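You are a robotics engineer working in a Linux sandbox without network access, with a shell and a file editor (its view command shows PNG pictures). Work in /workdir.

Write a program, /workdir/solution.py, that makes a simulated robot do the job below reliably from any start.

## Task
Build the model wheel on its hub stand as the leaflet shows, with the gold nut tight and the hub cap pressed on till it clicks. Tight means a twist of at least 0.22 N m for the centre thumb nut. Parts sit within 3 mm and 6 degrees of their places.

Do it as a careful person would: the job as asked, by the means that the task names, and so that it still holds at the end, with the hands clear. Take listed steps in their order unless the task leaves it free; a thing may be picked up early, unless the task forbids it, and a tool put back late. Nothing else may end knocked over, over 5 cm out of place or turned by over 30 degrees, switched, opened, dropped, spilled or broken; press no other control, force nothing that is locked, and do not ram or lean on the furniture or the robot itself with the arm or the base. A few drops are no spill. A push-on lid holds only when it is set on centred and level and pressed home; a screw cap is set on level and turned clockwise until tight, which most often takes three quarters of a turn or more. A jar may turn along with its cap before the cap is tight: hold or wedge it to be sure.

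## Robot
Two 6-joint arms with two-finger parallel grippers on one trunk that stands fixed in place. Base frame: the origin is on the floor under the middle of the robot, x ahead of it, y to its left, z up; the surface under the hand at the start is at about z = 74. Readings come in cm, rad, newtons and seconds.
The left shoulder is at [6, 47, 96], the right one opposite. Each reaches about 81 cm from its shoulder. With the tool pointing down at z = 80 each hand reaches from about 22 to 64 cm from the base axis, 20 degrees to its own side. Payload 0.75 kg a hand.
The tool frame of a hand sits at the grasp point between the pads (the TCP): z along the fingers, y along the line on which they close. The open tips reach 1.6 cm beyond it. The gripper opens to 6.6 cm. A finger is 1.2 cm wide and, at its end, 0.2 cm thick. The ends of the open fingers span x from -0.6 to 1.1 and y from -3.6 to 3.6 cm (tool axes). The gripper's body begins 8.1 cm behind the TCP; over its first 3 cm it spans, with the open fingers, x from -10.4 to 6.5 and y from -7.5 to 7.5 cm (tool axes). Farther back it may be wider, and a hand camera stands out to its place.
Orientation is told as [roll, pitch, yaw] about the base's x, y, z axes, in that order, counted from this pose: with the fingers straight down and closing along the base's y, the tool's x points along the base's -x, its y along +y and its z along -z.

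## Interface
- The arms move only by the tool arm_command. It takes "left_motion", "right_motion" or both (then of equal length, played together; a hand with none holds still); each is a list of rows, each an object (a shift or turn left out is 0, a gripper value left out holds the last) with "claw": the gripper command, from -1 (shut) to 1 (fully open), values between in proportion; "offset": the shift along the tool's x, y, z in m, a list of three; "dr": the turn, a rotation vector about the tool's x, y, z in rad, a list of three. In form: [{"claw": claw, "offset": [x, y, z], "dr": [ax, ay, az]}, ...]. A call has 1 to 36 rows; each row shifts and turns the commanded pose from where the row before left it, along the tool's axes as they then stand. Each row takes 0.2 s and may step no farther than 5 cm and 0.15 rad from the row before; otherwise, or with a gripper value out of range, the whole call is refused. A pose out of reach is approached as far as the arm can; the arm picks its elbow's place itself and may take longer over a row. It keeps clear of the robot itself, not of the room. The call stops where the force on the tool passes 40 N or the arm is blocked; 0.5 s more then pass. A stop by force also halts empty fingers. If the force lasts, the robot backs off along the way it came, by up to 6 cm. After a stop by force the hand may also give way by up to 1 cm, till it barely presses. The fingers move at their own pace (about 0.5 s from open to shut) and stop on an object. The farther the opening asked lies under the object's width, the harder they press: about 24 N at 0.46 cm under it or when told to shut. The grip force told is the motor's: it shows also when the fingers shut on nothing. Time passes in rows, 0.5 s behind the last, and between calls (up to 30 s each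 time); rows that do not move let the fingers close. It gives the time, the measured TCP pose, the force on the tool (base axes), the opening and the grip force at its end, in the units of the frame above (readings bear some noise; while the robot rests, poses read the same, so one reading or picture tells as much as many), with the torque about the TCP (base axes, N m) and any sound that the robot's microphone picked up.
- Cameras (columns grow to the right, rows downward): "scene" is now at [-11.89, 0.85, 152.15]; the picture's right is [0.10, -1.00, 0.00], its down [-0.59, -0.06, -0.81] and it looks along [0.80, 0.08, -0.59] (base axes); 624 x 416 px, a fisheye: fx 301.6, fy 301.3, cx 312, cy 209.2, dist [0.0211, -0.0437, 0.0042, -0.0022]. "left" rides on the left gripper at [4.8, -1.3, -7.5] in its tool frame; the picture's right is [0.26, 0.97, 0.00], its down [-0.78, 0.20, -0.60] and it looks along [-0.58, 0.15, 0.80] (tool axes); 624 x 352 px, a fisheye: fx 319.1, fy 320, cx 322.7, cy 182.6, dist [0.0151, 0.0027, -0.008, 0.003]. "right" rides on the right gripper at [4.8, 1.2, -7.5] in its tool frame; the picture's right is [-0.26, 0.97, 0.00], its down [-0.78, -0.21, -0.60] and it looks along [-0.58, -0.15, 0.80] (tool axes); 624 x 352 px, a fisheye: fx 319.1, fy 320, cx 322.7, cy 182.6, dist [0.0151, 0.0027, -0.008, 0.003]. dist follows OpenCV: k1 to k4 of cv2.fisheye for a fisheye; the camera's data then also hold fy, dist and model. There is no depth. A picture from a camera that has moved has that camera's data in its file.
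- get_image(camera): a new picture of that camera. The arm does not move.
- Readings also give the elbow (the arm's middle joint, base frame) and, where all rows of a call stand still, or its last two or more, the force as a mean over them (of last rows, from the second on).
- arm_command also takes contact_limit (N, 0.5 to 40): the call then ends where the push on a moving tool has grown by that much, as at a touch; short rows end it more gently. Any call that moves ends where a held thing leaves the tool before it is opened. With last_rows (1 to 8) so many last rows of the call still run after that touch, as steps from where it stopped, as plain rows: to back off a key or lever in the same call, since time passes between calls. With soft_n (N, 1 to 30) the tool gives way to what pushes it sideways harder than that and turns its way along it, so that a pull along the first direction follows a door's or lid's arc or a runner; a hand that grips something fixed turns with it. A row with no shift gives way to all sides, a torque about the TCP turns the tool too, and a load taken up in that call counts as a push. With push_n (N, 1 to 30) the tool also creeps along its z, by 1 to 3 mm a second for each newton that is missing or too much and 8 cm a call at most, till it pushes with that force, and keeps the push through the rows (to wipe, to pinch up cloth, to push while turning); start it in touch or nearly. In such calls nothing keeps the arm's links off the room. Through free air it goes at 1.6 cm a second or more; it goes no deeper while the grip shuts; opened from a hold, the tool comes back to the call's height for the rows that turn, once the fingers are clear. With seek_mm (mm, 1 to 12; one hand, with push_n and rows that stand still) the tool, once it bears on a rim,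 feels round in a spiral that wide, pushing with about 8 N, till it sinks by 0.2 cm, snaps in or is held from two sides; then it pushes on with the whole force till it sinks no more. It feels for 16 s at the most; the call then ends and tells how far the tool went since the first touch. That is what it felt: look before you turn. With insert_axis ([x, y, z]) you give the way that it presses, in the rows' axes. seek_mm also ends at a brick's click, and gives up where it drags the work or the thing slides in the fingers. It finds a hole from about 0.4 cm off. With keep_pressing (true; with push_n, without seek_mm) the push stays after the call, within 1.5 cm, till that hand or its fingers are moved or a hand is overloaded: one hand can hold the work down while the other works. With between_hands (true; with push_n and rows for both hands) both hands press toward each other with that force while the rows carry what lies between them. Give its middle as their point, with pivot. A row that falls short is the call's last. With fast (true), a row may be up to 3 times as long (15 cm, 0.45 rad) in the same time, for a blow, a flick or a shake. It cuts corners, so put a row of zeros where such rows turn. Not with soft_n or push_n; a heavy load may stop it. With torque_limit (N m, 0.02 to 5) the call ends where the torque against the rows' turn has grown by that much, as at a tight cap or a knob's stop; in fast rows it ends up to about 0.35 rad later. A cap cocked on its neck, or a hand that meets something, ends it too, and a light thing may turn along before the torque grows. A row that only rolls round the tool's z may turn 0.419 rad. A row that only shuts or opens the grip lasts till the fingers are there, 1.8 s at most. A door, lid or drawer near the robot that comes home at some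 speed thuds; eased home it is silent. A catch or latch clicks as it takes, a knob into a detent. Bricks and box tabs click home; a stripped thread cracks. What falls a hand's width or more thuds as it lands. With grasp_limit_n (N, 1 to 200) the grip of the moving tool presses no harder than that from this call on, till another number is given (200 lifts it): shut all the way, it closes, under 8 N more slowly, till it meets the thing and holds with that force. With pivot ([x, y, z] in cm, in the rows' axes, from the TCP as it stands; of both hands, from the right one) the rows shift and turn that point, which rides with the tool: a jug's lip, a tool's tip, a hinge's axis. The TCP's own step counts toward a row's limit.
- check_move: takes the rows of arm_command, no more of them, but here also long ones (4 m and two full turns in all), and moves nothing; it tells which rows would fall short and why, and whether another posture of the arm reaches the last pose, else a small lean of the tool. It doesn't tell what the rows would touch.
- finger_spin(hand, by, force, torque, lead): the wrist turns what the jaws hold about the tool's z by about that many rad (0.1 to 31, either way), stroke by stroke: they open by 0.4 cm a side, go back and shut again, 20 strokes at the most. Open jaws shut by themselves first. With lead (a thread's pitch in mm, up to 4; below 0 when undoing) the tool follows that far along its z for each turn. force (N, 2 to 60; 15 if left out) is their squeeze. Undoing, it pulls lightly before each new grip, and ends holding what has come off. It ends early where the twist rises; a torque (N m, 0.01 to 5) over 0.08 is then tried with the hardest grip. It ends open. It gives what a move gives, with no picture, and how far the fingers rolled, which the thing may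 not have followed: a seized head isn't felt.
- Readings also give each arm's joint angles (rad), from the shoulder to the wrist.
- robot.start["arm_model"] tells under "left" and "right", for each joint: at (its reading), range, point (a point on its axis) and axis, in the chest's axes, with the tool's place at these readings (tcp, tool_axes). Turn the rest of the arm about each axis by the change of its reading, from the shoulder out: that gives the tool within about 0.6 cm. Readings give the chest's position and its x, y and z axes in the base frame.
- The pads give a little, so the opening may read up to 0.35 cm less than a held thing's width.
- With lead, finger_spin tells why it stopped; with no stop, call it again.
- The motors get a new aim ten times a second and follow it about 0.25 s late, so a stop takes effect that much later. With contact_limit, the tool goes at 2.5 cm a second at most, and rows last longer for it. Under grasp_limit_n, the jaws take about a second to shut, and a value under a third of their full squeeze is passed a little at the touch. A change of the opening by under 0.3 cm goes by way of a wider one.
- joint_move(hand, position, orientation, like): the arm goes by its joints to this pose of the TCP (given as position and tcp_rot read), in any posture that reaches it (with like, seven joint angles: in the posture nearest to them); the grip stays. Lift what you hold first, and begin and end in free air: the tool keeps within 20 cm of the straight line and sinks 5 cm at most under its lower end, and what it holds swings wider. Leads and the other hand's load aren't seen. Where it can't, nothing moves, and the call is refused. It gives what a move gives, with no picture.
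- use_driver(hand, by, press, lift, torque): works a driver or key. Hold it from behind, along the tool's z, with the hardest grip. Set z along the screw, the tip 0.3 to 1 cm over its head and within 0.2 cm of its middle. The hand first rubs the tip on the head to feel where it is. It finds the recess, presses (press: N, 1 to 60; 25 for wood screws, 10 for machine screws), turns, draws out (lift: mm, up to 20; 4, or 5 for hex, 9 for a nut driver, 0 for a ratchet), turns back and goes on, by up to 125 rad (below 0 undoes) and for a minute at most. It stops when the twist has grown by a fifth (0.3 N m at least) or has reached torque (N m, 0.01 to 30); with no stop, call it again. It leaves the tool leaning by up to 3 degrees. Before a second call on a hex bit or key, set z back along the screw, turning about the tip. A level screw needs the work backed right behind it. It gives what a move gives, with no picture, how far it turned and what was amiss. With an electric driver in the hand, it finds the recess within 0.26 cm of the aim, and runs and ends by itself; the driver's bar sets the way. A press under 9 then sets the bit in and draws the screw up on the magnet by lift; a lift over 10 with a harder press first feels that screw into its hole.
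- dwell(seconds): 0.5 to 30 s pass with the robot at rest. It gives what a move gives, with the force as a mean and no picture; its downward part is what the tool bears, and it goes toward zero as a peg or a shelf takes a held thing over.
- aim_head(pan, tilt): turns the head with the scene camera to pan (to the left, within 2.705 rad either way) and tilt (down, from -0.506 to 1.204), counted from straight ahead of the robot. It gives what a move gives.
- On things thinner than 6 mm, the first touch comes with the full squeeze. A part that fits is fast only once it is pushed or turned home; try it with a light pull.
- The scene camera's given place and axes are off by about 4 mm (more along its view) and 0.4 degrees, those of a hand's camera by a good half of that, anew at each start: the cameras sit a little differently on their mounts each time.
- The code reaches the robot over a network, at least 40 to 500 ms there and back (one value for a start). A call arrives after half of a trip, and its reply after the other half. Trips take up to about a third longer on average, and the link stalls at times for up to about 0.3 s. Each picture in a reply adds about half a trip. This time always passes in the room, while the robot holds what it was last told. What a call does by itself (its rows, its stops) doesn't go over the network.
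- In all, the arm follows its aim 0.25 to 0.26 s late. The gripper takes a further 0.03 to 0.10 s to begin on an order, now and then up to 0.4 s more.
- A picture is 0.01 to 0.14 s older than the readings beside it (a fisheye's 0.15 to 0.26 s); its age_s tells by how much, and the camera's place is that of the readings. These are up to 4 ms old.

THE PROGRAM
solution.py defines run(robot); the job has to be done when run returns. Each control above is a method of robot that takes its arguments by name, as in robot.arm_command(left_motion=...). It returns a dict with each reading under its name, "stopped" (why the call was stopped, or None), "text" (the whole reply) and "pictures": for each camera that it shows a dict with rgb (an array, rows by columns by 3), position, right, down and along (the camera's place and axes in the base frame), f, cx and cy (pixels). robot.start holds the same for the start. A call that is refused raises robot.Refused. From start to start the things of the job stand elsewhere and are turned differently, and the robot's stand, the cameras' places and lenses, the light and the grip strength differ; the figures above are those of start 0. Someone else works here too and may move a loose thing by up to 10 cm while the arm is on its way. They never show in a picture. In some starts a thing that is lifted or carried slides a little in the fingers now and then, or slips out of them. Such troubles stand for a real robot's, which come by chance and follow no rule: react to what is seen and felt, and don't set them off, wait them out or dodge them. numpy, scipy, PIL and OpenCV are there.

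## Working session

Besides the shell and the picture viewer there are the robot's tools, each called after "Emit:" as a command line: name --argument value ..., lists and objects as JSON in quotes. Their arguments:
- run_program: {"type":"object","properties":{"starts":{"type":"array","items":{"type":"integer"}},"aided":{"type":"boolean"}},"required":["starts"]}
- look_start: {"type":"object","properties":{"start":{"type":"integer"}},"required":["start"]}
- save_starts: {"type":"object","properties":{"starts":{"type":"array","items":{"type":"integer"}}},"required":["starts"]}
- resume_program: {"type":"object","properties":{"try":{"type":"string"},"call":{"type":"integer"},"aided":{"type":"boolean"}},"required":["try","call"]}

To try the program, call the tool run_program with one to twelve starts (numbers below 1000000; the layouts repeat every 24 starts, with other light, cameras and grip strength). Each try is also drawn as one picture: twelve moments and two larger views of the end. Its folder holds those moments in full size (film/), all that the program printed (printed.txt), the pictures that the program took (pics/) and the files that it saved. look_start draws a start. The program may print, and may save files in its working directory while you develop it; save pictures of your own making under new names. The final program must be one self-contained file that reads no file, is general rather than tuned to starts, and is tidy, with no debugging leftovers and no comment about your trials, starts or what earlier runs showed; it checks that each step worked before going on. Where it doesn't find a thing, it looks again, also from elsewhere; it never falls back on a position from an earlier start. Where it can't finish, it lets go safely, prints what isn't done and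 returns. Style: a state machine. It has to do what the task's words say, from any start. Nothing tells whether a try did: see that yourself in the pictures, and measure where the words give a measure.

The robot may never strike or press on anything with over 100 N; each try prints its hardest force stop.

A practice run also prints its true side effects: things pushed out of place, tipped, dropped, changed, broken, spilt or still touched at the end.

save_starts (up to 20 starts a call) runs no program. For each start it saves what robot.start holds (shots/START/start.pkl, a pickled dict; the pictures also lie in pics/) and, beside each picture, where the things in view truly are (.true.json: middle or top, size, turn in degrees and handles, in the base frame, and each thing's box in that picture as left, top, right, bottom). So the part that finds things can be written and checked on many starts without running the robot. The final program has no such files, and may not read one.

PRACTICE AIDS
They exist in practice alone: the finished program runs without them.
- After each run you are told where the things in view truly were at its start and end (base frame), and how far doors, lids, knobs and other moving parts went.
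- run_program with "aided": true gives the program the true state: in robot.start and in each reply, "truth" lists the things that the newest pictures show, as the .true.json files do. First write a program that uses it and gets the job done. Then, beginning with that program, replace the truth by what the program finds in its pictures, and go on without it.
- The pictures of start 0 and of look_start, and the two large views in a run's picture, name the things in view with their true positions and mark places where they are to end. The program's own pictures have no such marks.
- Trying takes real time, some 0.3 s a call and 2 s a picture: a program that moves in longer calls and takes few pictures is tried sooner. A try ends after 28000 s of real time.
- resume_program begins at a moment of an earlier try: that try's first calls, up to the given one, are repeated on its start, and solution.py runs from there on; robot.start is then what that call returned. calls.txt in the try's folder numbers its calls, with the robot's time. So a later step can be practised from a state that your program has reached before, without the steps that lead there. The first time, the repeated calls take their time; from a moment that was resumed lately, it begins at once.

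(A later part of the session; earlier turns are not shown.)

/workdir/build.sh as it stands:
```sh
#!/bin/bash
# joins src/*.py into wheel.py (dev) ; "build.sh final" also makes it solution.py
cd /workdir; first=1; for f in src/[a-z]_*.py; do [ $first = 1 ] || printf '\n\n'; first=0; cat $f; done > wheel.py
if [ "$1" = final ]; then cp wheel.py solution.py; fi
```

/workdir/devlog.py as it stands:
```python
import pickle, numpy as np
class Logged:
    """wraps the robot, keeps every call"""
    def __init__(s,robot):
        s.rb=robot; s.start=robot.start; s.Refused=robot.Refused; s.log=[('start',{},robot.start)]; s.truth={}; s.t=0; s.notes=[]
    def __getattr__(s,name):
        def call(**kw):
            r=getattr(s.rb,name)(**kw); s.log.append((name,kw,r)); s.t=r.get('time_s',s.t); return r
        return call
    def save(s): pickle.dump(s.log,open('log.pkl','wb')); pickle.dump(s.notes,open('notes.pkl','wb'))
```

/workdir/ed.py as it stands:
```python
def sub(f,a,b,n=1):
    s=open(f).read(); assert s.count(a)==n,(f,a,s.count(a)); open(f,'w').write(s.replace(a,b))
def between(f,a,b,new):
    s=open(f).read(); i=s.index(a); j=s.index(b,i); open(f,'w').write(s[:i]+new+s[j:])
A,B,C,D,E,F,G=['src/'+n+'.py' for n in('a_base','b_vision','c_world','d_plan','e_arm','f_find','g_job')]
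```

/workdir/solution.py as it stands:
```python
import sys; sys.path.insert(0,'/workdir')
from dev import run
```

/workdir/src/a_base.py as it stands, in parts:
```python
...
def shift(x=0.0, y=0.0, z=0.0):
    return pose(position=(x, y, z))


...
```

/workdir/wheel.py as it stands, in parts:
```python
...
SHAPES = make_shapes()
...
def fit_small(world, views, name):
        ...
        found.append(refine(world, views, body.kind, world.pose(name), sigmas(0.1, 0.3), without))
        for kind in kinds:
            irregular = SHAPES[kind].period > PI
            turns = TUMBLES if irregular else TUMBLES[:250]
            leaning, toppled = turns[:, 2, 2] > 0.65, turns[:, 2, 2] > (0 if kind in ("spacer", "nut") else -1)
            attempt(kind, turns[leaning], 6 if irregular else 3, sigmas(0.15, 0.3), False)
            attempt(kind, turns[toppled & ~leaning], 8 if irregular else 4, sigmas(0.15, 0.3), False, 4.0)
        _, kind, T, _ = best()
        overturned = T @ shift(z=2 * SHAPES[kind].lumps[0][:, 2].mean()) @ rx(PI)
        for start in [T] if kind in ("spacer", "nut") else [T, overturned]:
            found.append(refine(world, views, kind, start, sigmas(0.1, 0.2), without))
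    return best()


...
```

```bash
cd /workdir; python - <<'E'
from ed import *
sub(F,"shift(z=2 * SHAPES[kind].lumps[0][:, 2].mean())","shift(z=SHAPES[kind].lumps[0][:, 2].max())")
E
./build.sh; cat bench.py; ls bench | head; ls bench | wc -l; cat dev.py
```

```text
from dv import *
RUNS=['010_start%d'%s for s in (8,0,6,9,10,11)]
def unpack(d):
    w=World.__new__(World); w.__dict__.update(copy.deepcopy(d)); B={}
    for n,x in w.bodies.items():
        b=B[n]=Body.__new__(Body); b.__dict__.update(x); b.shape=SHAPES[b.kind]
    w.bodies=B; return w
def records(run,what=None): return [r for r in pickle.load(open(f'/workdir/bench/{run}.pkl','rb')) if what in(None,r['what'])]
def error(w,kind,T,truth):
    """error of the middle (less the common offset of the stand), estimated and true tilt"""
    m=apply(T,SHAPES[kind].middle); c=[t for t in truth or [] if KIND.get(t['name'])==kind]
    if not c: return None
    t=min(c,key=lambda t:norm(np.array(t['centre'])-m)); s=[t for t in truth if t['name']=='hub stand']
    e=m-t['centre']
    if s and 'stand' in w.bodies and kind!='stand': e[:2]-=(w.pose('stand')[:2,3]-s[0]['centre'][:2])
    return e,np.degrees(angle_between(T[:3,2],UP)),t['tilt']
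def relook(r,w=None):
    w=w or unpack(r['world']); v=w.view(r['hand'],r['picture'])
    if r['doubt'] is None: w.track(v)
    else: w.track_doubting(v,r['name'],r['doubt'],r['frame'])
    return w,v
def reviews(r):
    out=[]
    for d in r['views']:
        v=View.__new__(View); v.__dict__.update(d); out.append(v)
    return out
010_start0.pkl
010_start10.pkl
010_start11.pkl
010_start6.pkl
010_start8.pkl
010_start9.pkl
012_start36.pkl
012_start37.pkl
012_start38.pkl
012_start39.pkl
37
# dev wrapper: logs everything, compares with truth when aided
from dv import *
from devlog import Logged
import wheel, traceback, builtins
CAP=1500
STD=('left_','right_','time_s','chest','head','left joints','right joints','taken','stops so far')
class Dev(Job):
    def __init__(s,rb):
        super().__init__(rb); s.truth=[]; s.f=open('dev.txt','w'); s.said=0
    def p(s,*a): print('%d %.0f'%(len(s.robot.log)-1,s.robot.t),*a,file=s.f,flush=True)
    def extras(s):
        for i in range(s.said,len(s.robot.log)):
            for l in s.robot.log[i][2].get('text','').split('\n'):
                if i and l.strip() and not l.startswith(STD): print('   #%d'%i,l[:170],file=s.f,flush=True)
        s.said=len(s.robot.log)
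    def terr(s,name):
        w=s.world
        if name not in w.bodies: return ''
        b=w.bodies[name]; m=w.middle(name); T=w.pose(name); out='%s %s seen %.2f shown %d tilt %.0f'%(b.kind,m,b.seen,b.shown,np.degrees(angle_between(T[:3,2],UP)))
        c=[t for t in s.truth if KIND.get(t['name'])==b.kind]
        if c:
            t=min(c,key=lambda t:norm(np.array(t['centre'])-m)); per=b.shape.period
            out+='/%.0f err %s'%(t['tilt'],m-t['centre'])+(' dyaw %.0f'%np.degrees(wrap(np.arctan2(T[1,0],T[0,0])-np.radians(t['yaw']),per)) if per else '')
        return out
    def picture(s,c):
        v=super().picture(c); s.truth=s.robot.log[-1][2].get('truth') or []; s.pend=(len(s.robot.log)-1,c,v); return v
    def note(s):
        i,c,v=s.pend; w=s.world
        s.robot.notes.append((i,c,v.pose,v.white,b'',w.tool(c) if c in HANDS else None,w.openings.get(c),{n:(b.kind,w.pose(n),b.seen,b.shown) for n,b in w.bodies.items()}))
    def look(s,*a):
        v=super().look(*a); s.note(); s.extras(); x=''
        if s.name in s.world.bodies and s.body.kind in SEATS and s.seat.base in s.world.bodies:
            _,o,an=s.misfit(s.name)
            if norm(o[:2])<1.5: x=' off %s %.0f w %.2f wheel %.2f/%d'%(o,np.degrees(an),s.arm.opening,*s.world.agreement('stand'))
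        s.p('    look',s.terr(s.name)+x); return v
    def add_missing(s,v):
        old=set(s.world.bodies); super().add_missing(v); s.note()
        for n in set(s.world.bodies)-old:
            if len(old)>2: s.p('    new',s.terr(n))
    def advance(s,state):
        if state.__name__ in('prepare','screw','fit','search','review') :
            d={k:v for k,v in s.__dict__.items() if k not in('f','robot','pend','planner')}
            for a in s.arms.values(): a.robot=None
            sh={n:b.shape for n,b in s.world.bodies.items()}
            for b in s.world.bodies.values(): b.shape=None
            s.robot.states.append((len(s.robot.log)-1,state.__name__,pickle.dumps(d)))
            for n,b in s.world.bodies.items(): b.shape=sh[n]
            for a in s.arms.values(): a.robot=s.robot
        t=time.process_time(); nxt=super().advance(state); s.extras(); n=state.__name__; x=''
        if n in('prepare','make_way') and nxt==s.pick:
            P=s.plan; T=s.world.pose(s.name)@P.grasp; x='%s cost %.1f final %d open %.1f skew %s tilt %.0f pitch %.0f'%(P.hand,P.cost,P.final,P.opening,P.skew,np.degrees(angle_between(T[:3,2],-UP)),np.degrees(angle_between(P.grasp[:3,2],-UP)))
        if n=='inspect': x=s.terr(s.name)
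        if n in('take_nut','turn_nut','tighten'): x='w %.2f h %.2f turn %.2f'%(s.arm.opening,s.height,s.hand_turn())
        if n=='screw' and nxt==s.take_nut: x='%s pitch %.0f %.2f..%.2f'%(s.stroke.hand,np.degrees(angle_between(s.stroke.grasp[:3,2],-UP)),s.stroke.first,s.stroke.last)
        if n=='accept': x=s.terr(s.name)+' | '+s.terr('stand')
        if n=='pick': x='w %.2f'%s.arm.opening
        if n not in('choose',): s.p(n,s.name,x,'cpu %.1f'%(time.process_time()-t))
        return nxt
def restore(job,run,call):
    st=[x for x in pickle.load(open(f'/workdir/runs/{run}/states.pkl','rb')) if x[0]==call][0]
    job.__dict__.update(pickle.loads(st[2])); job.said=0
    for a in job.arms.values(): a.robot=job.robot
    for b in job.world.bodies.values(): b.shape=SHAPES[b.kind]
    if st[1] in('fit','screw'): job.planner=Planner(job.world,job.name,job.open_turns())
    return getattr(job,st[1])
def run(robot,resume=None):
    rb=Logged(robot); rb.states=[]
    if resume: rb.start=load(resume[0])[0][2]
    job=Dev(rb)
    wheel.print=lambda *a: (job.p('!!',*a),builtins.print(*a) if a[0].startswith(('Not','The')) else None)
    rec=wheel.recognise
    def recognise(w,views,name):
        x=rec(w,views,name); job.p('    rec',x.kind,'%.2f'%x.score,'flat' if x.flat else 'tilt %.0f'%np.degrees(angle_between(x.pose[:3,2],UP))); return x
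    wheel.recognise=recognise
    res=Arm.resistance
    def resistance(a):
        r=res(a); job.p('    twist %.3f turn %.3f w %.2f'%(r,job.hand_turn(),a.opening)); return r
    Arm.resistance=resistance
    try:
        state=restore(job,*resume) if resume else job.search
        while state:
            state=job.advance(state)
            if state and (rb.t>CAP or sum(job.setbacks.values())>14): job.p('!! capped'); print('capped'); break
    except Exception as e: job.p(traceback.format_exc()); print('failed',repr(e))
    finally: Arm.resistance=res; wheel.recognise=rec; rb.save(); pickle.dump(rb.states,open('states.pkl','wb'))
```

```bash
cd /workdir; ./build.sh final; cp wheel.py wheel016.py; rm -rf src_016; cp -r src src_016; python -c "import solution; print(solution.run)"; grep -n "open(\|pickle\|import " solution.py
```

```text
<function run at 0x7f209141fd80>
7:import copy
8:from collections import Counter, namedtuple
9:from contextlib import suppress
11:import cv2
12:import numpy as np
13:from scipy.ndimage import gaussian_filter1d, maximum_filter, maximum_filter1d
14:from scipy.spatial import ConvexHull
15:from scipy.spatial.transform import Rotation
```

Emit:
run_program --starts '[84,85,86,87,88,89,90,91,92,93,94,95]'

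```text
start 84: the program ran to its end; ended at 996 s after 521 calls; force stops 0; side effects: none; picture: runs/016_start84/film.png
truly, at the start (base frame, cm): brake disc middle [63.9, 21.1, 76.0], turned -100.0 degrees; brake caliper middle [43.8, 15.5, 76.4], turned -37.0 degrees; wheel rim middle [62.8, -27.1, 77.0], turned -2.0 degrees; model tyre middle [44.6, 31.3, 76.9], turned -96.0 degrees; spacer collar middle [47.6, -21.9, 75.6], turned 128.0 degrees; spoke insert middle [67.2, -11.0, 75.0], turned 41.0 degrees; spoke insert middle [37.6, -17.0, 76.2], turned -81.0 degrees; spoke insert middle [35.4, -36.0, 76.2], turned -143.0 degrees; spoke insert middle [30.8, -14.2, 75.0], turned 5.0 degrees; spoke insert middle [31.9, -47.4, 75.0], turned -169.0 degrees; centre thumb nut middle [39.5, -24.3, 75.8], turned -39.0 degrees; hub cap middle [41.4, -38.6, 76.0], turned 14.0 degrees; hub stand middle [46.5, -4.5, 79.4], turned -90.0 degrees; wheel board middle [48.5, -4.5, 74.6], turned -90.0 degrees
truly, at the end (base frame, cm): brake disc middle [46.4, -4.6, 78.2], turned -131.0 degrees; brake caliper middle [42.4, -7.4, 77.6], turned -144.0 degrees; wheel rim middle [46.4, -4.6, 78.8], turned 53.0 degrees; model tyre middle [46.4, -4.6, 79.1], turned -68.0 degrees; spacer collar middle [46.4, -4.5, 80.8], turned 139.0 degrees; spoke insert middle [46.5, 0.6, 80.4], turned 89.0 degrees; spoke insert middle [43.4, -8.6, 80.4], turned -127.0 degrees; spoke insert middle [51.3, -3.0, 80.4], turned 17.0 degrees; spoke insert middle [41.5, -2.9, 80.4], turned 162.0 degrees; spoke insert middle [49.3, -8.8, 80.4], turned -55.0 degrees; centre thumb nut middle [46.3, -4.6, 81.9], turned -78.0 degrees; hub cap middle [46.3, -4.6, 83.5],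 turned -16.0 degrees
The wheel is built; the nut was tightened with 0.51 N m and the cap clicked.

start 85: the program ran to its end; ended at 889 s after 480 calls; force stops 0; side effects: none; picture: runs/016_start85/film.png
truly, at the start (base frame, cm): brake disc middle [45.3, 14.8, 76.0], turned 83.0 degrees; brake caliper middle [30.6, -0.1, 76.4], turned -170.0 degrees; wheel rim middle [52.1, -22.7, 77.0], turned -31.0 degrees; model tyre middle [43.8, 37.8, 76.9], turned -60.0 degrees; spacer collar middle [58.3, 4.1, 75.6], turned -19.0 degrees; spoke insert middle [36.2, -14.8, 76.2], turned 142.0 degrees; spoke insert middle [42.0, -44.5, 75.0], turned 172.0 degrees; spoke insert middle [26.8, -25.4, 75.6], turned 177.0 degrees; spoke insert middle [34.5, -28.0, 76.2], turned -176.0 degrees; spoke insert middle [50.0, -41.9, 75.9], turned -145.0 degrees; centre thumb nut middle [28.6, -8.3, 75.8], turned 70.0 degrees; hub cap middle [60.9, -9.5, 74.8], turned -160.0 degrees; hub stand middle [41.5, 0.5, 79.4], turned -90.0 degrees; wheel board middle [43.5, 0.5, 74.6], turned -90.0 degrees
truly, at the end (base frame, cm): brake disc middle [41.7, 0.3, 78.2], turned 67.0 degrees; brake caliper middle [37.7, -2.5, 77.6], turned -144.0 degrees; wheel rim middle [41.7, 0.3, 78.8], turned -19.0 degrees; model tyre middle [41.7, 0.3, 79.1], turned -93.0 degrees; spacer collar middle [41.7, 0.4, 80.8], turned -125.0 degrees; spoke insert middle [38.7, -3.7, 80.4], turned -127.0 degrees; spoke insert middle [41.8, 5.4, 80.4], turned 90.0 degrees; spoke insert middle [46.6, 1.9, 80.4], turned 17.0 degrees; spoke insert middle [36.8, 2.1, 80.4], turned 161.0 degrees; spoke insert middle [44.6, -3.9, 80.4], turned -56.0 degrees; centre thumb nut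 middle [41.7, 0.3, 81.9], turned 43.0 degrees; hub cap middle [41.7, 0.3, 83.5], turned -146.0 degrees
carry: the spacer sits badly in the fingers
pick: the cap doesn't lie as it did
The wheel is built; the nut was tightened with 0.50 N m and the cap clicked.

start 86: the program ran to its end; ended at 857 s after 483 calls; force stops 0; side effects: none; picture: runs/016_start86/film.png
truly, at the start (base frame, cm): brake disc middle [58.4, 26.4, 76.0], turned -104.0 degrees; brake caliper middle [43.6, 12.2, 76.4], turned -113.0 degrees; wheel rim middle [53.2, -21.9, 77.0], turned 36.0 degrees; model tyre middle [39.0, 31.0, 76.9], turned -90.0 degrees; spacer collar middle [64.3, 6.3, 74.4], turned 96.0 degrees; spoke insert middle [37.9, -15.9, 76.2], turned 11.0 degrees; spoke insert middle [28.4, -3.7, 76.2], turned 164.0 degrees; spoke insert middle [27.5, -32.1, 76.1], turned -70.0 degrees; spoke insert middle [51.8, -39.9, 76.2], turned 99.0 degrees; spoke insert middle [40.0, -43.4, 75.0], turned 68.0 degrees; centre thumb nut middle [53.0, 16.6, 75.8], turned -122.0 degrees; hub cap middle [29.4, 9.6, 76.0], turned -145.0 degrees; hub stand middle [41.5, 0.5, 79.4], turned -90.0 degrees; wheel board middle [43.5, 0.5, 74.6], turned -90.0 degrees
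truly, at the end (base frame, cm): brake disc middle [41.7, 0.2, 78.2], turned -135.0 degrees; wheel rim middle [41.7, 0.3, 78.8], turned 55.0 degrees; model tyre middle [41.7, 0.3, 79.1], turned -108.0 degrees; spacer collar middle [41.7, 0.2, 80.8], turned 127.0 degrees; spoke insert middle [36.8, 1.8, 80.4], turned 163.0 degrees; spoke insert middle [41.6, 5.3, 80.4], turned 90.0 degrees; spoke insert middle [44.8, -3.8, 80.4], turned -54.0 degrees; spoke insert middle [38.7, -3.9, 80.4], turned -126.0 degrees; spoke insert middle [46.6, 1.9, 80.4], turned 19.0 degrees; centre thumb nut middle [41.6, 0.3, 81.9], turned -132.0 degrees; hub cap middle [41.6, 0.3, 83.5], turned -129.0 degrees
The wheel is built; the nut was tightened with 0.36 N m and the cap clicked.

start 87: the program ran to its end; ended at 1074 s after 548 calls; force stops 0; side effects: none; picture: runs/016_start87/film.png
truly, at the start (base frame, cm): brake disc middle [55.9, 20.6, 76.0], turned 7.0 degrees; brake caliper middle [61.0, 7.8, 74.8], turned -86.0 degrees; wheel rim middle [50.0, -20.0, 77.0], turned -90.0 degrees; model tyre middle [36.3, 39.2, 76.9], turned 96.0 degrees; spacer collar middle [28.3, 15.0, 75.6], turned 56.0 degrees; spoke insert middle [28.8, -20.5, 76.2], turned -126.0 degrees; spoke insert middle [28.1, -5.3, 76.2], turned -141.0 degrees; spoke insert middle [55.3, -33.1, 76.2], turned -51.0 degrees; spoke insert middle [37.3, -41.6, 75.9], turned -141.0 degrees; spoke insert middle [37.0, -31.5, 76.2], turned 128.0 degrees; centre thumb nut middle [28.3, 6.3, 75.8], turned 47.0 degrees; hub cap middle [55.5, 1.9, 76.0], turned 136.0 degrees; hub stand middle [41.5, 0.5, 79.4], turned -90.0 degrees; wheel board middle [43.5, 0.5, 74.6], turned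 -90.0 degrees
truly, at the end (base frame, cm): brake disc middle [41.5, 0.5, 78.2], turned -24.0 degrees; wheel rim middle [41.5, 0.5, 78.8], turned -92.0 degrees; model tyre middle [41.5, 0.5, 79.1], turned 64.0 degrees; spacer collar middle [41.5, 0.5, 80.8], turned 70.0 degrees; spoke insert middle [44.5, -3.7, 80.4], turned -56.0 degrees; spoke insert middle [38.4, -3.5, 80.4], turned -127.0 degrees; spoke insert middle [41.7, 5.7, 80.4], turned 88.0 degrees; spoke insert middle [46.4, 1.9, 80.4], turned 16.0 degrees; spoke insert middle [36.7, 2.2, 80.4], turned 160.0 degrees; centre thumb nut middle [41.5, 0.5, 81.9], turned 28.0 degrees; hub cap middle [41.5, 0.5, 83.5], turned 101.0 degrees
The wheel is built; the nut was tightened with 0.46 N m and the cap clicked.

start 88: the program ran to its end; ended at 1030 s after 546 calls; force stops 0; side effects: none; picture: runs/016_start88/film.png
truly, at the start (base frame, cm): brake disc middle [56.0, 28.7, 76.0], turned 50.0 degrees; brake caliper middle [38.9, -14.6, 76.4], turned 82.0 degrees; wheel rim middle [50.0, -20.0, 77.0], turned -90.0 degrees; model tyre middle [36.4, 38.3, 76.9], turned -180.0 degrees; spacer collar middle [52.0, 14.0, 75.6], turned 147.0 degrees; spoke insert middle [37.8, -41.7, 75.6], turned -95.0 degrees; spoke insert middle [46.8, -33.4, 76.2], turned 2.0 degrees; spoke insert middle [26.0, -26.7, 75.0], turned 15.0 degrees; spoke insert middle [29.1, -35.1, 76.2], turned -82.0 degrees; spoke insert middle [55.7, -33.0, 76.2], turned 9.0 degrees; centre thumb nut middle [60.2, -2.2, 75.3], turned -78.0 degrees; hub cap middle [61.8, 5.4, 74.8], turned 91.0 degrees; hub stand middle [41.5, 0.5, 79.4], turned -90.0 degrees; wheel board middle [43.5, 0.5, 74.6],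 turned -90.0 degrees
truly, at the end (base frame, cm): brake disc middle [41.5, 0.3, 78.2], turned 18.0 degrees; brake caliper middle [37.5, -2.5, 77.6], turned -145.0 degrees; wheel rim middle [41.5, 0.4, 78.8], turned -92.0 degrees; model tyre middle [41.6, 0.4, 79.1], turned 163.0 degrees; spacer collar middle [41.5, 0.3, 80.8], turned 127.0 degrees; spoke insert middle [46.5, 1.8, 80.4], turned 16.0 degrees; spoke insert middle [44.4, -3.8, 80.4], turned -56.0 degrees; spoke insert middle [41.7, 5.5, 80.4], turned 88.0 degrees; spoke insert middle [38.4, -3.6, 80.4], turned -128.0 degrees; spoke insert middle [36.7, 2.1, 80.4], turned 160.0 degrees; centre thumb nut middle [41.5, 0.4, 81.9], turned -3.0 degrees; hub cap middle [41.5, 0.4, 83.5], turned 41.0 degrees
pick: the rim doesn't lie as it did
inspect: no rim at the place where it was believed to be
The wheel is built; the nut was tightened with 0.47 N m and the cap clicked.

start 89: the program ran to its end; ended at 410 s after 207 calls; force stops 0; side effects: none; picture: runs/016_start89/film.png
truly, at the start (base frame, cm): brake disc middle [62.9, 19.8, 76.0], turned 148.0 degrees; brake caliper middle [46.9, 7.2, 76.4], turned 52.0 degrees; wheel rim middle [54.7, -22.8, 77.0], turned 175.0 degrees; model tyre middle [39.4, 30.1, 76.9], turned 20.0 degrees; spacer collar middle [56.0, 8.8, 75.6], turned 23.0 degrees; spoke insert middle [37.8, -33.7, 76.2], turned -27.0 degrees; spoke insert middle [31.8, 1.2, 75.6], turned 167.0 degrees; spoke insert middle [33.8, -9.0, 76.2], turned 25.0 degrees; spoke insert middle [44.2, -44.0, 76.2], turned -29.0 degrees; spoke insert middle [58.0, -38.3, 76.2], turned 62.0 degrees; centre thumb nut middle [35.1, 8.0, 75.8], turned -180.0 degrees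; hub cap middle [39.3, -20.6, 76.0], turned -72.0 degrees; hub stand middle [46.5, -4.5, 79.4], turned -90.0 degrees; wheel board middle [48.5, -4.5, 74.6], turned -90.0 degrees
truly, at the end (base frame, cm): brake disc middle [46.5, -4.5, 78.2], turned -170.0 degrees; brake caliper middle [42.6, -7.4, 77.6], turned -144.0 degrees; wheel rim middle [46.5, -4.5, 78.8], turned -162.0 degrees; model tyre middle [47.6, 0.5, 80.7], turned 61.0 degrees; spacer collar middle [56.0, 8.8, 75.6], turned 23.0 degrees; spoke insert middle [37.8, -33.7, 76.2], turned -27.0 degrees; spoke insert middle [31.8, 1.2, 75.6], turned 168.0 degrees; spoke insert middle [33.8, -9.0, 76.2], turned 25.0 degrees; spoke insert middle [44.2, -44.0, 76.2], turned -29.0 degrees; spoke insert middle [58.0, -38.3, 76.2], turned 62.0 degrees; centre thumb nut middle [35.1, 8.0, 75.8], turned -180.0 degrees; hub cap middle [39.3, -20.6, 76.0], turned -72.0 degrees
carry: the left arm stopped: stopped in row 15 (left hand): the held thing left the tool; the commanded pose is now the measured one
the tyre wasn't found
Not done: tyre, spacer, nut, insert, insert, insert, insert, insert, cap

start 90: the program ran to its end; ended at 925 s after 527 calls; force stops 0; side effects: none; picture: runs/016_start90/film.png
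truly, at the start (base frame, cm): brake disc middle [56.8, 28.3, 76.0], turned 144.0 degrees; brake caliper middle [60.5, 3.2, 75.2], turned 50.0 degrees; wheel rim middle [51.3, -20.0, 77.0], turned 103.0 degrees; model tyre middle [35.2, 38.4, 76.9], turned 69.0 degrees; spacer collar middle [43.5, 22.8, 75.6], turned 123.0 degrees; spoke insert middle [28.4, -2.0, 76.2], turned -50.0 degrees; spoke insert middle [31.3, -20.6, 76.2], turned 134.0 degrees; spoke insert middle [42.7, -44.3, 75.0], turned 139.0 degrees; spoke insert middle [34.2, -11.5, 76.2], turned 51.0 degrees; spoke insert middle [42.6, -36.7, 76.2], turned -101.0 degrees; centre thumb nut middle [56.4, -6.1, 75.8], turned -98.0 degrees; hub cap middle [40.0, 17.1, 76.0], turned -104.0 degrees; hub stand middle [41.5, 0.5, 79.4], turned -90.0 degrees; wheel board middle [43.5, 0.5, 74.6], turned -90.0 degrees
truly, at the end (base frame, cm): brake disc middle [40.1, 1.8, 78.2], turned 110.0 degrees; wheel rim middle [40.1, 1.8, 78.8], turned 120.0 degrees; model tyre middle [40.1, 1.8, 79.1], turned 30.0 degrees; spacer collar middle [40.1, 1.8, 80.8], turned 101.0 degrees; spoke insert middle [40.7, 6.8, 80.4], turned 83.0 degrees; spoke insert middle [45.2, 2.7, 80.4], turned 12.0 degrees; spoke insert middle [35.5, 3.9, 80.4], turned 155.0 degrees; spoke insert middle [42.7, -2.6, 80.4], turned -61.0 degrees; spoke insert middle [36.7, -2.0, 80.4], turned -132.0 degrees; centre thumb nut middle [40.1, 1.8, 81.9], turned -71.0 degrees; hub cap middle [40.1, 1.8, 83.5], turned -108.0 degrees
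tighten: the left arm stopped: stopped in row 4 (left hand): the held thing left the tool; the commanded pose is now the measured one
The wheel is built; the nut was tightened with 0.53 N m and the cap clicked.

start 91: the program ran to its end; ended at 363 s after 181 calls; force stops 0; side effects: none; picture: runs/016_start91/film.png
truly, at the start (base frame, cm): brake disc middle [65.0, 10.0, 75.8], turned -157.0 degrees; brake caliper middle [36.1, 1.5, 76.4], turned -24.0 degrees; wheel rim middle [59.0, -26.2, 77.0], turned -104.0 degrees; model tyre middle [41.9, 32.8, 76.9], turned -61.0 degrees; spacer collar middle [61.0, 22.7, 75.6], turned -105.0 degrees; spoke insert middle [33.4, 12.1, 76.2], turned -93.0 degrees; spoke insert middle [45.9, -28.6, 76.2], turned -171.0 degrees; spoke insert middle [50.0, -48.1, 75.0], turned 126.0 degrees; spoke insert middle [42.0, -44.0, 76.2], turned -9.0 degrees; spoke insert middle [30.9, -41.5, 75.6], turned 149.0 degrees; centre thumb nut middle [64.7, -6.8, 75.5], turned 169.0 degrees; hub cap middle [40.5, 6.4, 76.0], turned -174.0 degrees; hub stand middle [46.5, -4.5, 79.4], turned -90.0 degrees; wheel board middle [48.5, -4.5, 74.6], turned -90.0 degrees
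truly, at the end (base frame, cm): brake disc middle [46.6, -4.5, 78.2], turned -142.0 degrees; brake caliper middle [42.6, -7.4, 77.6], turned -144.0 degrees; wheel rim middle [46.6, -4.5, 78.8], turned -89.0 degrees; model tyre middle [46.5, -4.5, 79.1], turned -16.0 degrees; spacer collar middle [46.5, -4.6, 80.8], turned -124.0 degrees; spoke insert middle [33.4, 12.1, 76.2], turned -93.0 degrees; spoke insert middle [45.9, -28.6, 76.2], turned -171.0 degrees; spoke insert middle [50.0, -48.1, 75.0], turned 126.0 degrees; spoke insert middle [42.0, -44.0, 76.2], turned -9.0 degrees; spoke insert middle [30.9, -41.5, 75.6], turned 150.0 degrees; centre thumb nut middle [73.8, -6.9, 74.6], turned -174.0 degrees; hub cap middle [40.5, 6.4, 76.0], turned -174.0 degrees
carry: the right arm stopped: stopped in row 8 (right hand): the held thing left the tool; the commanded pose is now the measured one
prepare: no way to take the nut
prepare: no way to take the nut
prepare: no way to take the nut
prepare: no way to take the nut
prepare: no way to take the nut
prepare: no way to take the nut
prepare: no way to take the nut
prepare: no way to take the nut
prepare: no way to take the nut
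Not done: nut, insert, insert, insert, insert, insert, cap

start 92: the program ran to its end; ended at 977 s after 568 calls; force stops 0; side effects: none; picture: runs/016_start92/film.png
truly, at the start (base frame, cm): brake disc middle [59.3, 11.9, 76.0], turned -179.0 degrees; brake caliper middle [55.8, 26.5, 76.4], turned 98.0 degrees; wheel rim middle [55.0, -25.0, 77.0], turned -90.0 degrees; model tyre middle [41.3, 28.1, 76.9], turned -6.0 degrees; spacer collar middle [61.2, -3.0, 75.6], turned 70.0 degrees; spoke insert middle [53.5, -46.6, 75.9], turned -148.0 degrees; spoke insert middle [30.1, -29.0, 75.0], turned 5.0 degrees; spoke insert middle [30.3, -15.2, 75.0], turned 168.0 degrees; spoke insert middle [36.7, -48.8, 75.0], turned 140.0 degrees; spoke insert middle [46.5, -36.9, 76.2], turned 65.0 degrees; centre thumb nut middle [36.6, 10.5, 75.8], turned 102.0 degrees; hub cap middle [34.1, 4.3, 76.0], turned 78.0 degrees; hub stand middle [46.5, -4.5, 79.4], turned -90.0 degrees; wheel board middle [48.5, -4.5, 74.6], turned -90.0 degrees
truly, at the end (base frame, cm): brake disc middle [46.5, -4.5, 78.2], turned 165.0 degrees; brake caliper middle [42.5, -7.3, 77.6], turned -144.0 degrees; wheel rim middle [46.5, -4.5, 78.8], turned -91.0 degrees; model tyre middle [46.6, -4.5, 79.1], turned 38.0 degrees; spacer collar middle [46.5, -4.4, 80.8], turned 146.0 degrees; spoke insert middle [51.3, -3.0, 80.4], turned 17.0 degrees; spoke insert middle [49.5, -8.6, 80.4], turned -55.0 degrees; spoke insert middle [43.5, -8.5, 80.4], turned -127.0 degrees; spoke insert middle [46.6, 0.6, 80.4], turned 89.0 degrees; spoke insert middle [41.6, -2.8, 80.4], turned 161.0 degrees; centre thumb nut middle [46.5, -4.4, 81.9], turned 74.0 degrees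; hub cap middle [46.5, -4.4, 83.5], turned 58.0 degrees
The wheel is built; the nut was tightened with 0.45 N m and the cap clicked.

start 93: the program ran to its end; ended at 1265 s after 724 calls; force stops 0; side effects: none; picture: runs/016_start93/film.png
truly, at the start (base frame, cm): brake disc middle [66.4, 16.6, 76.0], turned -78.0 degrees; brake caliper middle [39.4, 8.3, 76.4], turned -37.0 degrees; wheel rim middle [57.6, -19.3, 77.0], turned 85.0 degrees; model tyre middle [43.7, 35.2, 76.9], turned 175.0 degrees; spacer collar middle [53.0, 19.3, 75.6], turned -157.0 degrees; spoke insert middle [42.0, -44.1, 75.0], turned -105.0 degrees; spoke insert middle [41.1, -15.1, 76.2], turned 138.0 degrees; spoke insert middle [40.8, -28.0, 76.2], turned 148.0 degrees; spoke insert middle [53.0, -35.6, 76.2], turned 146.0 degrees; spoke insert middle [36.0, -37.1, 75.0], turned -4.0 degrees; centre thumb nut middle [35.8, -1.2, 74.6], turned 71.0 degrees; hub cap middle [61.1, -30.4, 76.0], turned -66.0 degrees; hub stand middle [51.5, 0.5, 79.4], turned -90.0 degrees; wheel board middle [53.5, 0.5, 74.6], turned -90.0 degrees
truly, at the end (base frame, cm): brake disc middle [51.0, 1.4, 78.2], turned -105.0 degrees; brake caliper middle [46.6, -1.0, 77.6], turned -151.0 degrees; wheel rim middle [50.9, 1.4, 78.8], turned 117.0 degrees; model tyre middle [50.9, 1.4, 79.1], turned -148.0 degrees; spacer collar middle [50.9, 1.3, 80.8], turned 150.0 degrees; spoke insert middle [56.0, 2.2, 80.4], turned 9.0 degrees; spoke insert middle [47.3, -2.2, 80.4], turned -135.0 degrees; spoke insert middle [51.7, 6.5, 80.4], turned 81.0 degrees; spoke insert middle [46.4, 3.6, 80.4], turned 153.0 degrees; spoke insert middle [53.2, -3.1, 80.4], turned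 -63.0 degrees; centre thumb nut middle [50.9, 1.4, 81.9], turned -35.0 degrees; hub cap middle [50.9, 1.4, 83.5], turned -77.0 degrees
carry: the left arm stopped: stopped in row 8 (left hand): the held thing left the tool; the commanded pose is now the measured one
carry: the insert sits badly in the fingers
carry: the insert sits badly in the fingers
carry: the insert sits badly in the fingers
The wheel is built; the nut was tightened with 0.36 N m and the cap clicked.

start 94: the program ran to its end; ended at 1089 s after 537 calls; force stops 0; side effects: none; picture: runs/016_start94/film.png
truly, at the start (base frame, cm): brake disc middle [62.8, 16.2, 76.0], turned 39.0 degrees; brake caliper middle [49.7, 12.2, 76.4], turned 90.0 degrees; wheel rim middle [55.0, -26.8, 77.0], turned -89.0 degrees; model tyre middle [44.0, 26.0, 76.9], turned -90.0 degrees; spacer collar middle [34.4, -5.2, 75.6], turned 75.0 degrees; spoke insert middle [36.6, -30.6, 76.2], turned -81.0 degrees; spoke insert middle [56.0, -45.2, 76.2], turned -118.0 degrees; spoke insert middle [35.1, -48.0, 75.0], turned -74.0 degrees; spoke insert middle [30.3, -19.6, 75.0], turned -156.0 degrees; spoke insert middle [40.8, -17.4, 76.2], turned -127.0 degrees; centre thumb nut middle [62.0, 2.3, 75.8], turned 151.0 degrees; hub cap middle [36.4, 7.6, 76.0], turned 94.0 degrees; hub stand middle [46.5, -4.5, 79.4], turned -90.0 degrees; wheel board middle [48.5, -4.5, 74.6], turned -90.0 degrees
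truly, at the end (base frame, cm): brake disc middle [47.7, -4.1, 78.2], turned 24.0 degrees; brake caliper middle [43.7, -7.0, 77.6], turned -145.0 degrees; wheel rim middle [47.7, -4.1, 78.8], turned -20.0 degrees; model tyre middle [47.7, -4.0, 79.1], turned -66.0 degrees; spacer collar middle [47.8, -4.1, 80.8], turned 101.0 degrees; spoke insert middle [42.9, -2.2, 80.4], turned 160.0 degrees; spoke insert middle [48.0, 1.1, 80.4], turned 87.0 degrees; spoke insert middle [50.6, -8.3, 80.4], turned -56.0 degrees; spoke insert middle [52.7, -2.7, 80.4], turned 16.0 degrees; spoke insert middle [44.6, -8.0, 80.4], turned -128.0 degrees; centre thumb nut middle [47.7, -4.1, 81.9], turned 133.0 degrees; hub cap middle [47.7, -4.1, 83.5], turned 74.0 degrees
pick: the rim doesn't lie as it did
inspect: no rim at the place where it was believed to be
The wheel is built; the nut was tightened with 0.46 N m and the cap clicked.

start 95: the program ran to its end; ended at 950 s after 486 calls; force stops 0; side effects: none; picture: runs/016_start95/film.png
truly, at the start (base frame, cm): brake disc middle [52.0, 19.0, 76.0], turned -90.0 degrees; brake caliper middle [31.0, 15.8, 76.4], turned -34.0 degrees; wheel rim middle [54.9, -19.3, 77.0], turned 168.0 degrees; model tyre middle [34.6, 34.1, 76.9], turned -4.0 degrees; spacer collar middle [53.0, 31.1, 75.6], turned 167.0 degrees; spoke insert middle [40.1, -40.4, 76.2], turned 130.0 degrees; spoke insert middle [34.0, -21.4, 76.2], turned -95.0 degrees; spoke insert middle [52.8, -36.7, 76.2], turned -94.0 degrees; spoke insert middle [30.2, -33.2, 76.2], turned -8.0 degrees; spoke insert middle [50.5, -31.3, 76.2], turned 95.0 degrees; centre thumb nut middle [62.5, 15.9, 74.6], turned 21.0 degrees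; hub cap middle [54.8, 7.0, 76.0], turned 64.0 degrees; hub stand middle [41.5, 0.5, 79.4], turned -90.0 degrees; wheel board middle [43.5, 0.5, 74.6], turned -90.0 degrees
truly, at the end (base frame, cm): brake disc middle [41.6, 0.6, 78.2], turned -121.0 degrees; wheel rim middle [41.5, 0.7, 78.8], turned -163.0 degrees; model tyre middle [41.5, 0.7, 79.1], turned -5.0 degrees; spacer collar middle [41.5, 0.6, 80.8], turned 120.0 degrees; spoke insert middle [46.5, 2.3, 80.4], turned 17.0 degrees; spoke insert middle [38.5, -3.3, 80.4], turned -127.0 degrees; spoke insert middle [44.5, -3.5, 80.4], turned -55.0 degrees; spoke insert middle [36.7, 2.4, 80.4], turned 162.0 degrees; spoke insert middle [41.7, 5.8, 80.4], turned 90.0 degrees; centre thumb nut middle [41.5, 0.7, 81.9], turned -31.0 degrees; hub cap middle [41.5, 0.7, 83.5], turned 62.0 degrees
The wheel is built; the nut was tightened with 0.44 N m and the cap clicked.
```

View /workdir/runs/016_start89/film.png

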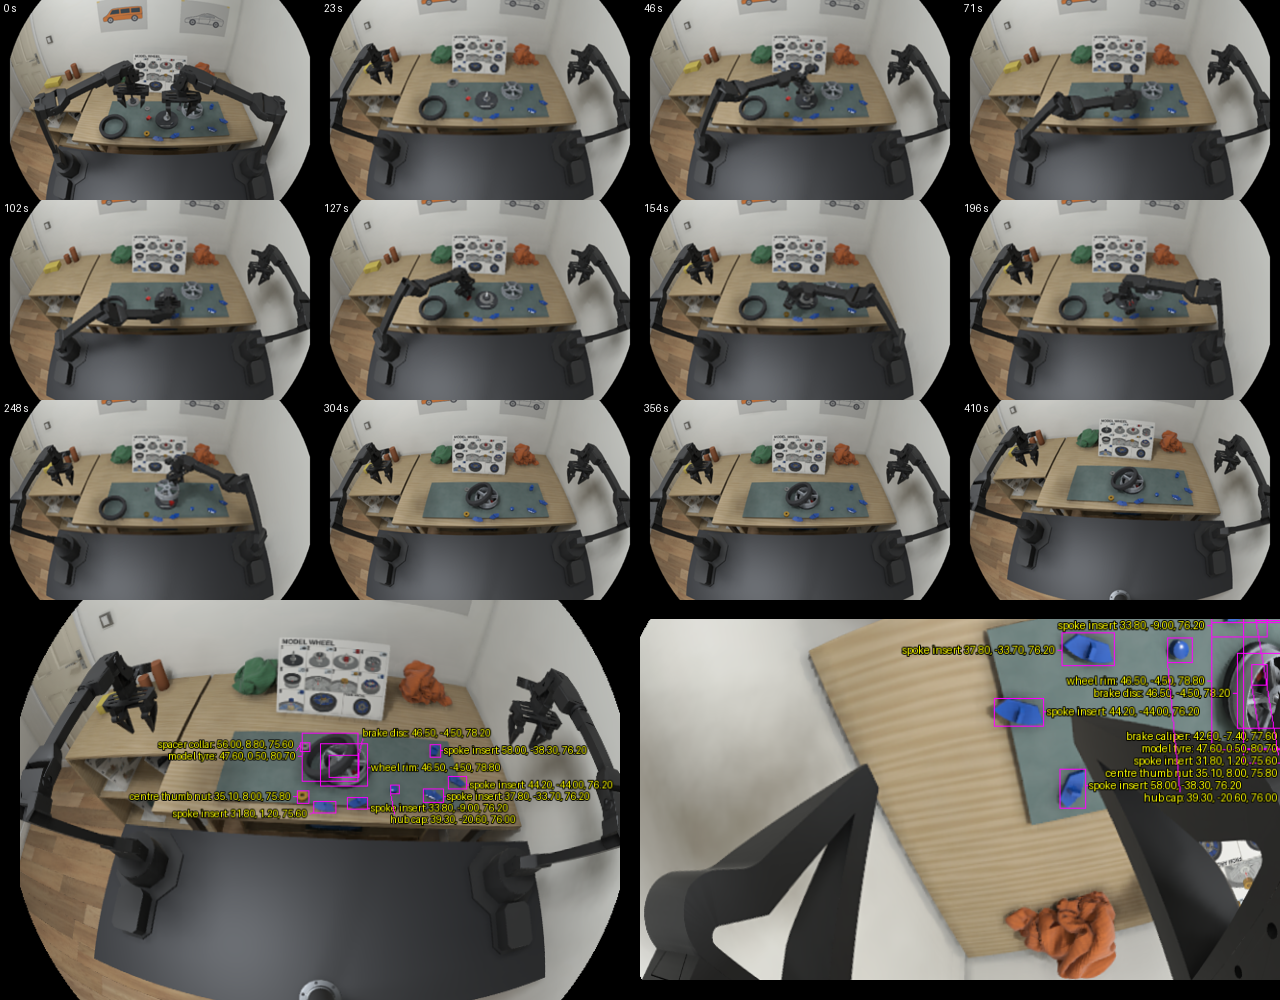

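```bash
cd /workdir; ls runs/016_start89 runs/016_start89/pics | head -90; sed -n 150,215p runs/016_start89/calls.txt | cut -c1-220
```

```text
runs/016_start89:
calls.txt
film
film.png
pics
printed.txt
solution.py

runs/016_start89/pics:
000_left.json
000_left.png
000_right.json
000_right.png
000_scene.json
000_scene.png
005_scene.json
005_scene.png
008_right.json
008_right.png
010_right.json
010_right.png
014_left.json
014_left.png
017_left.json
017_left.png
019_left.json
019_left.png
028_left.json
028_left.png
030_left.json
030_left.png
038_left.json
038_left.png
041_left.json
041_left.png
043_left.json
043_left.png
051_left.json
051_left.png
055_left.json
055_left.png
064_left.json
064_left.png
070_left.json
070_left.png
072_left.json
072_left.png
075_left.json
075_left.png
084_left.json
084_left.png
093_left.json
093_left.png
097_right.json
097_right.png
104_right.json
104_right.png
106_right.json
106_right.png
112_right.json
112_right.png
117_right.json
117_right.png
120_right.json
120_right.png
122_right.json
122_right.png
124_right.json
124_right.png
127_right.json
127_right.png
129_right.json
129_right.png
131_right.json
131_right.png
134_right.json
134_right.png
136_right.json
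136_right.png
140_left.json
140_left.png
143_right.json
143_right.png
146_right.json
146_right.png
153_right.json
153_right.png
156_right.json
156_right.png
164_right.json
150 303.0 s arm_command
151 304.2 s aim_head
152 304.4 s get_image
153 306.2 s aim_head
154 306.5 s get_image
155 311.0 s arm_command
156 311.4 s get_image
157 315.6 s arm_command
158 315.9 s get_image
159 319.3 s arm_command
160 319.6 s get_image
161 322.7 s arm_command
162 323.0 s get_image
163 326.9 s arm_command
164 329.7 s arm_command
165 330.0 s get_image
166 333.0 s arm_command
167 333.2 s get_image
168 336.9 s arm_command
169 339.2 s arm_command
170 339.5 s get_image
171 342.3 s arm_command
172 342.5 s get_image
173 345.9 s arm_command
174 348.1 s arm_command
175 348.3 s get_image
176 351.2 s arm_command
177 351.5 s get_image
178 354.5 s arm_command
179 355.9 s aim_head
180 356.2 s get_image
181 358.0 s aim_head
182 358.3 s get_image
183 362.1 s arm_command
184 362.4 s get_image
185 365.7 s arm_command
186 366.0 s get_image
187 369.5 s arm_command
188 369.8 s get_image
189 375.0 s arm_command
190 378.4 s arm_command
191 378.6 s get_image
192 382.4 s arm_command
193 385.0 s arm_command
194 385.2 s get_image
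195 388.7 s arm_command
196 388.9 s get_image
197 392.4 s arm_command
198 394.8 s arm_command
199 395.1 s get_image
200 398.0 s arm_command
201 398.2 s get_image
202 401.6 s arm_command
203 403.9 s arm_command
204 404.1 s get_image
205 407.0 s arm_command
206 407.2 s get_image
207 410.3 s arm_command
```

```bash
cd /workdir; ls runs/016_start89/pics/*.png | tail -32 | xargs -n1 basename | tr '\n' ' '; cat mont.py; ls runs/016_start91/pics/*.png | tail -32 | xargs -n1 basename | tr '\n' ' '; cat runs/016_start89/pics/156_right.json
```

```text
143_right.png 146_right.png 153_right.png 156_right.png 164_right.png 169_right.png 173_left.png 175_left.png 185_scene.png 187_scene.png 189_left.png 191_left.png 193_left.png 196_left.png 199_right.png 201_right.png 204_left.png 207_left.png 210_right.png 212_right.png 215_scene.png 217_scene.png 219_right.png 221_right.png 223_right.png 227_left.png 230_right.png 232_right.png 235_left.png 237_left.png 241_right.png 243_right.png import sys,pickle,cv2,numpy as np
run=sys.argv[1]; out=sys.argv[2]; cols=int(sys.argv[3]); sc=float(sys.argv[4]); ids=[int(a) for a in sys.argv[5:]]
L=pickle.load(open(f'runs/{run}/log.pkl','rb'))
ims=[]
for i in ids:
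    for c,p in L[i][2]['pictures'].items():
        im=p['rgb'][:,:,::-1]
        if c!='scene': im=im[::-1,::-1]
        im=cv2.resize(im,None,fx=sc,fy=sc,interpolation=cv2.INTER_CUBIC)
        cv2.putText(im,str(i),(5,20),0,0.7,(0,255,255),2); ims.append(im)
H=max(i.shape[0] for i in ims); ims=[cv2.copyMakeBorder(i,0,H-i.shape[0],0,0,0) for i in ims]
while len(ims)%cols: ims.append(ims[0]*0)
cv2.imwrite(f'v/{out}.png',np.vstack([np.hstack(ims[k:k+cols]) for k in range(0,len(ims),cols)]))
089_right.png 091_right.png 094_right.png 096_right.png 107_scene.png 109_right.png 111_right.png 118_right.png 121_right.png 129_right.png 134_right.png 138_left.png 140_left.png 147_left.png 150_left.png 158_left.png 164_left.png 166_left.png 168_left.png 175_left.png 177_left.png 187_left.png 193_left.png 196_right.png 199_right.png 201_right.png 203_right.png 205_right.png 208_right.png 210_right.png 212_right.png 214_right.png {"position": [45.18, -12.05, 88.75], "right": [-0.3677, 0.93, -0.0003], "down": [0.6916, 0.2737, 0.6684], "along": [0.6217, 0.2456, -0.7438], "f": 319.1, "cx": 322.7, "cy": 182.6, "fy": 320.0, "dist": [0.0151, 0.0027, -0.008, 0.003], "model": "fisheye", "age_s": 0.196}
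```

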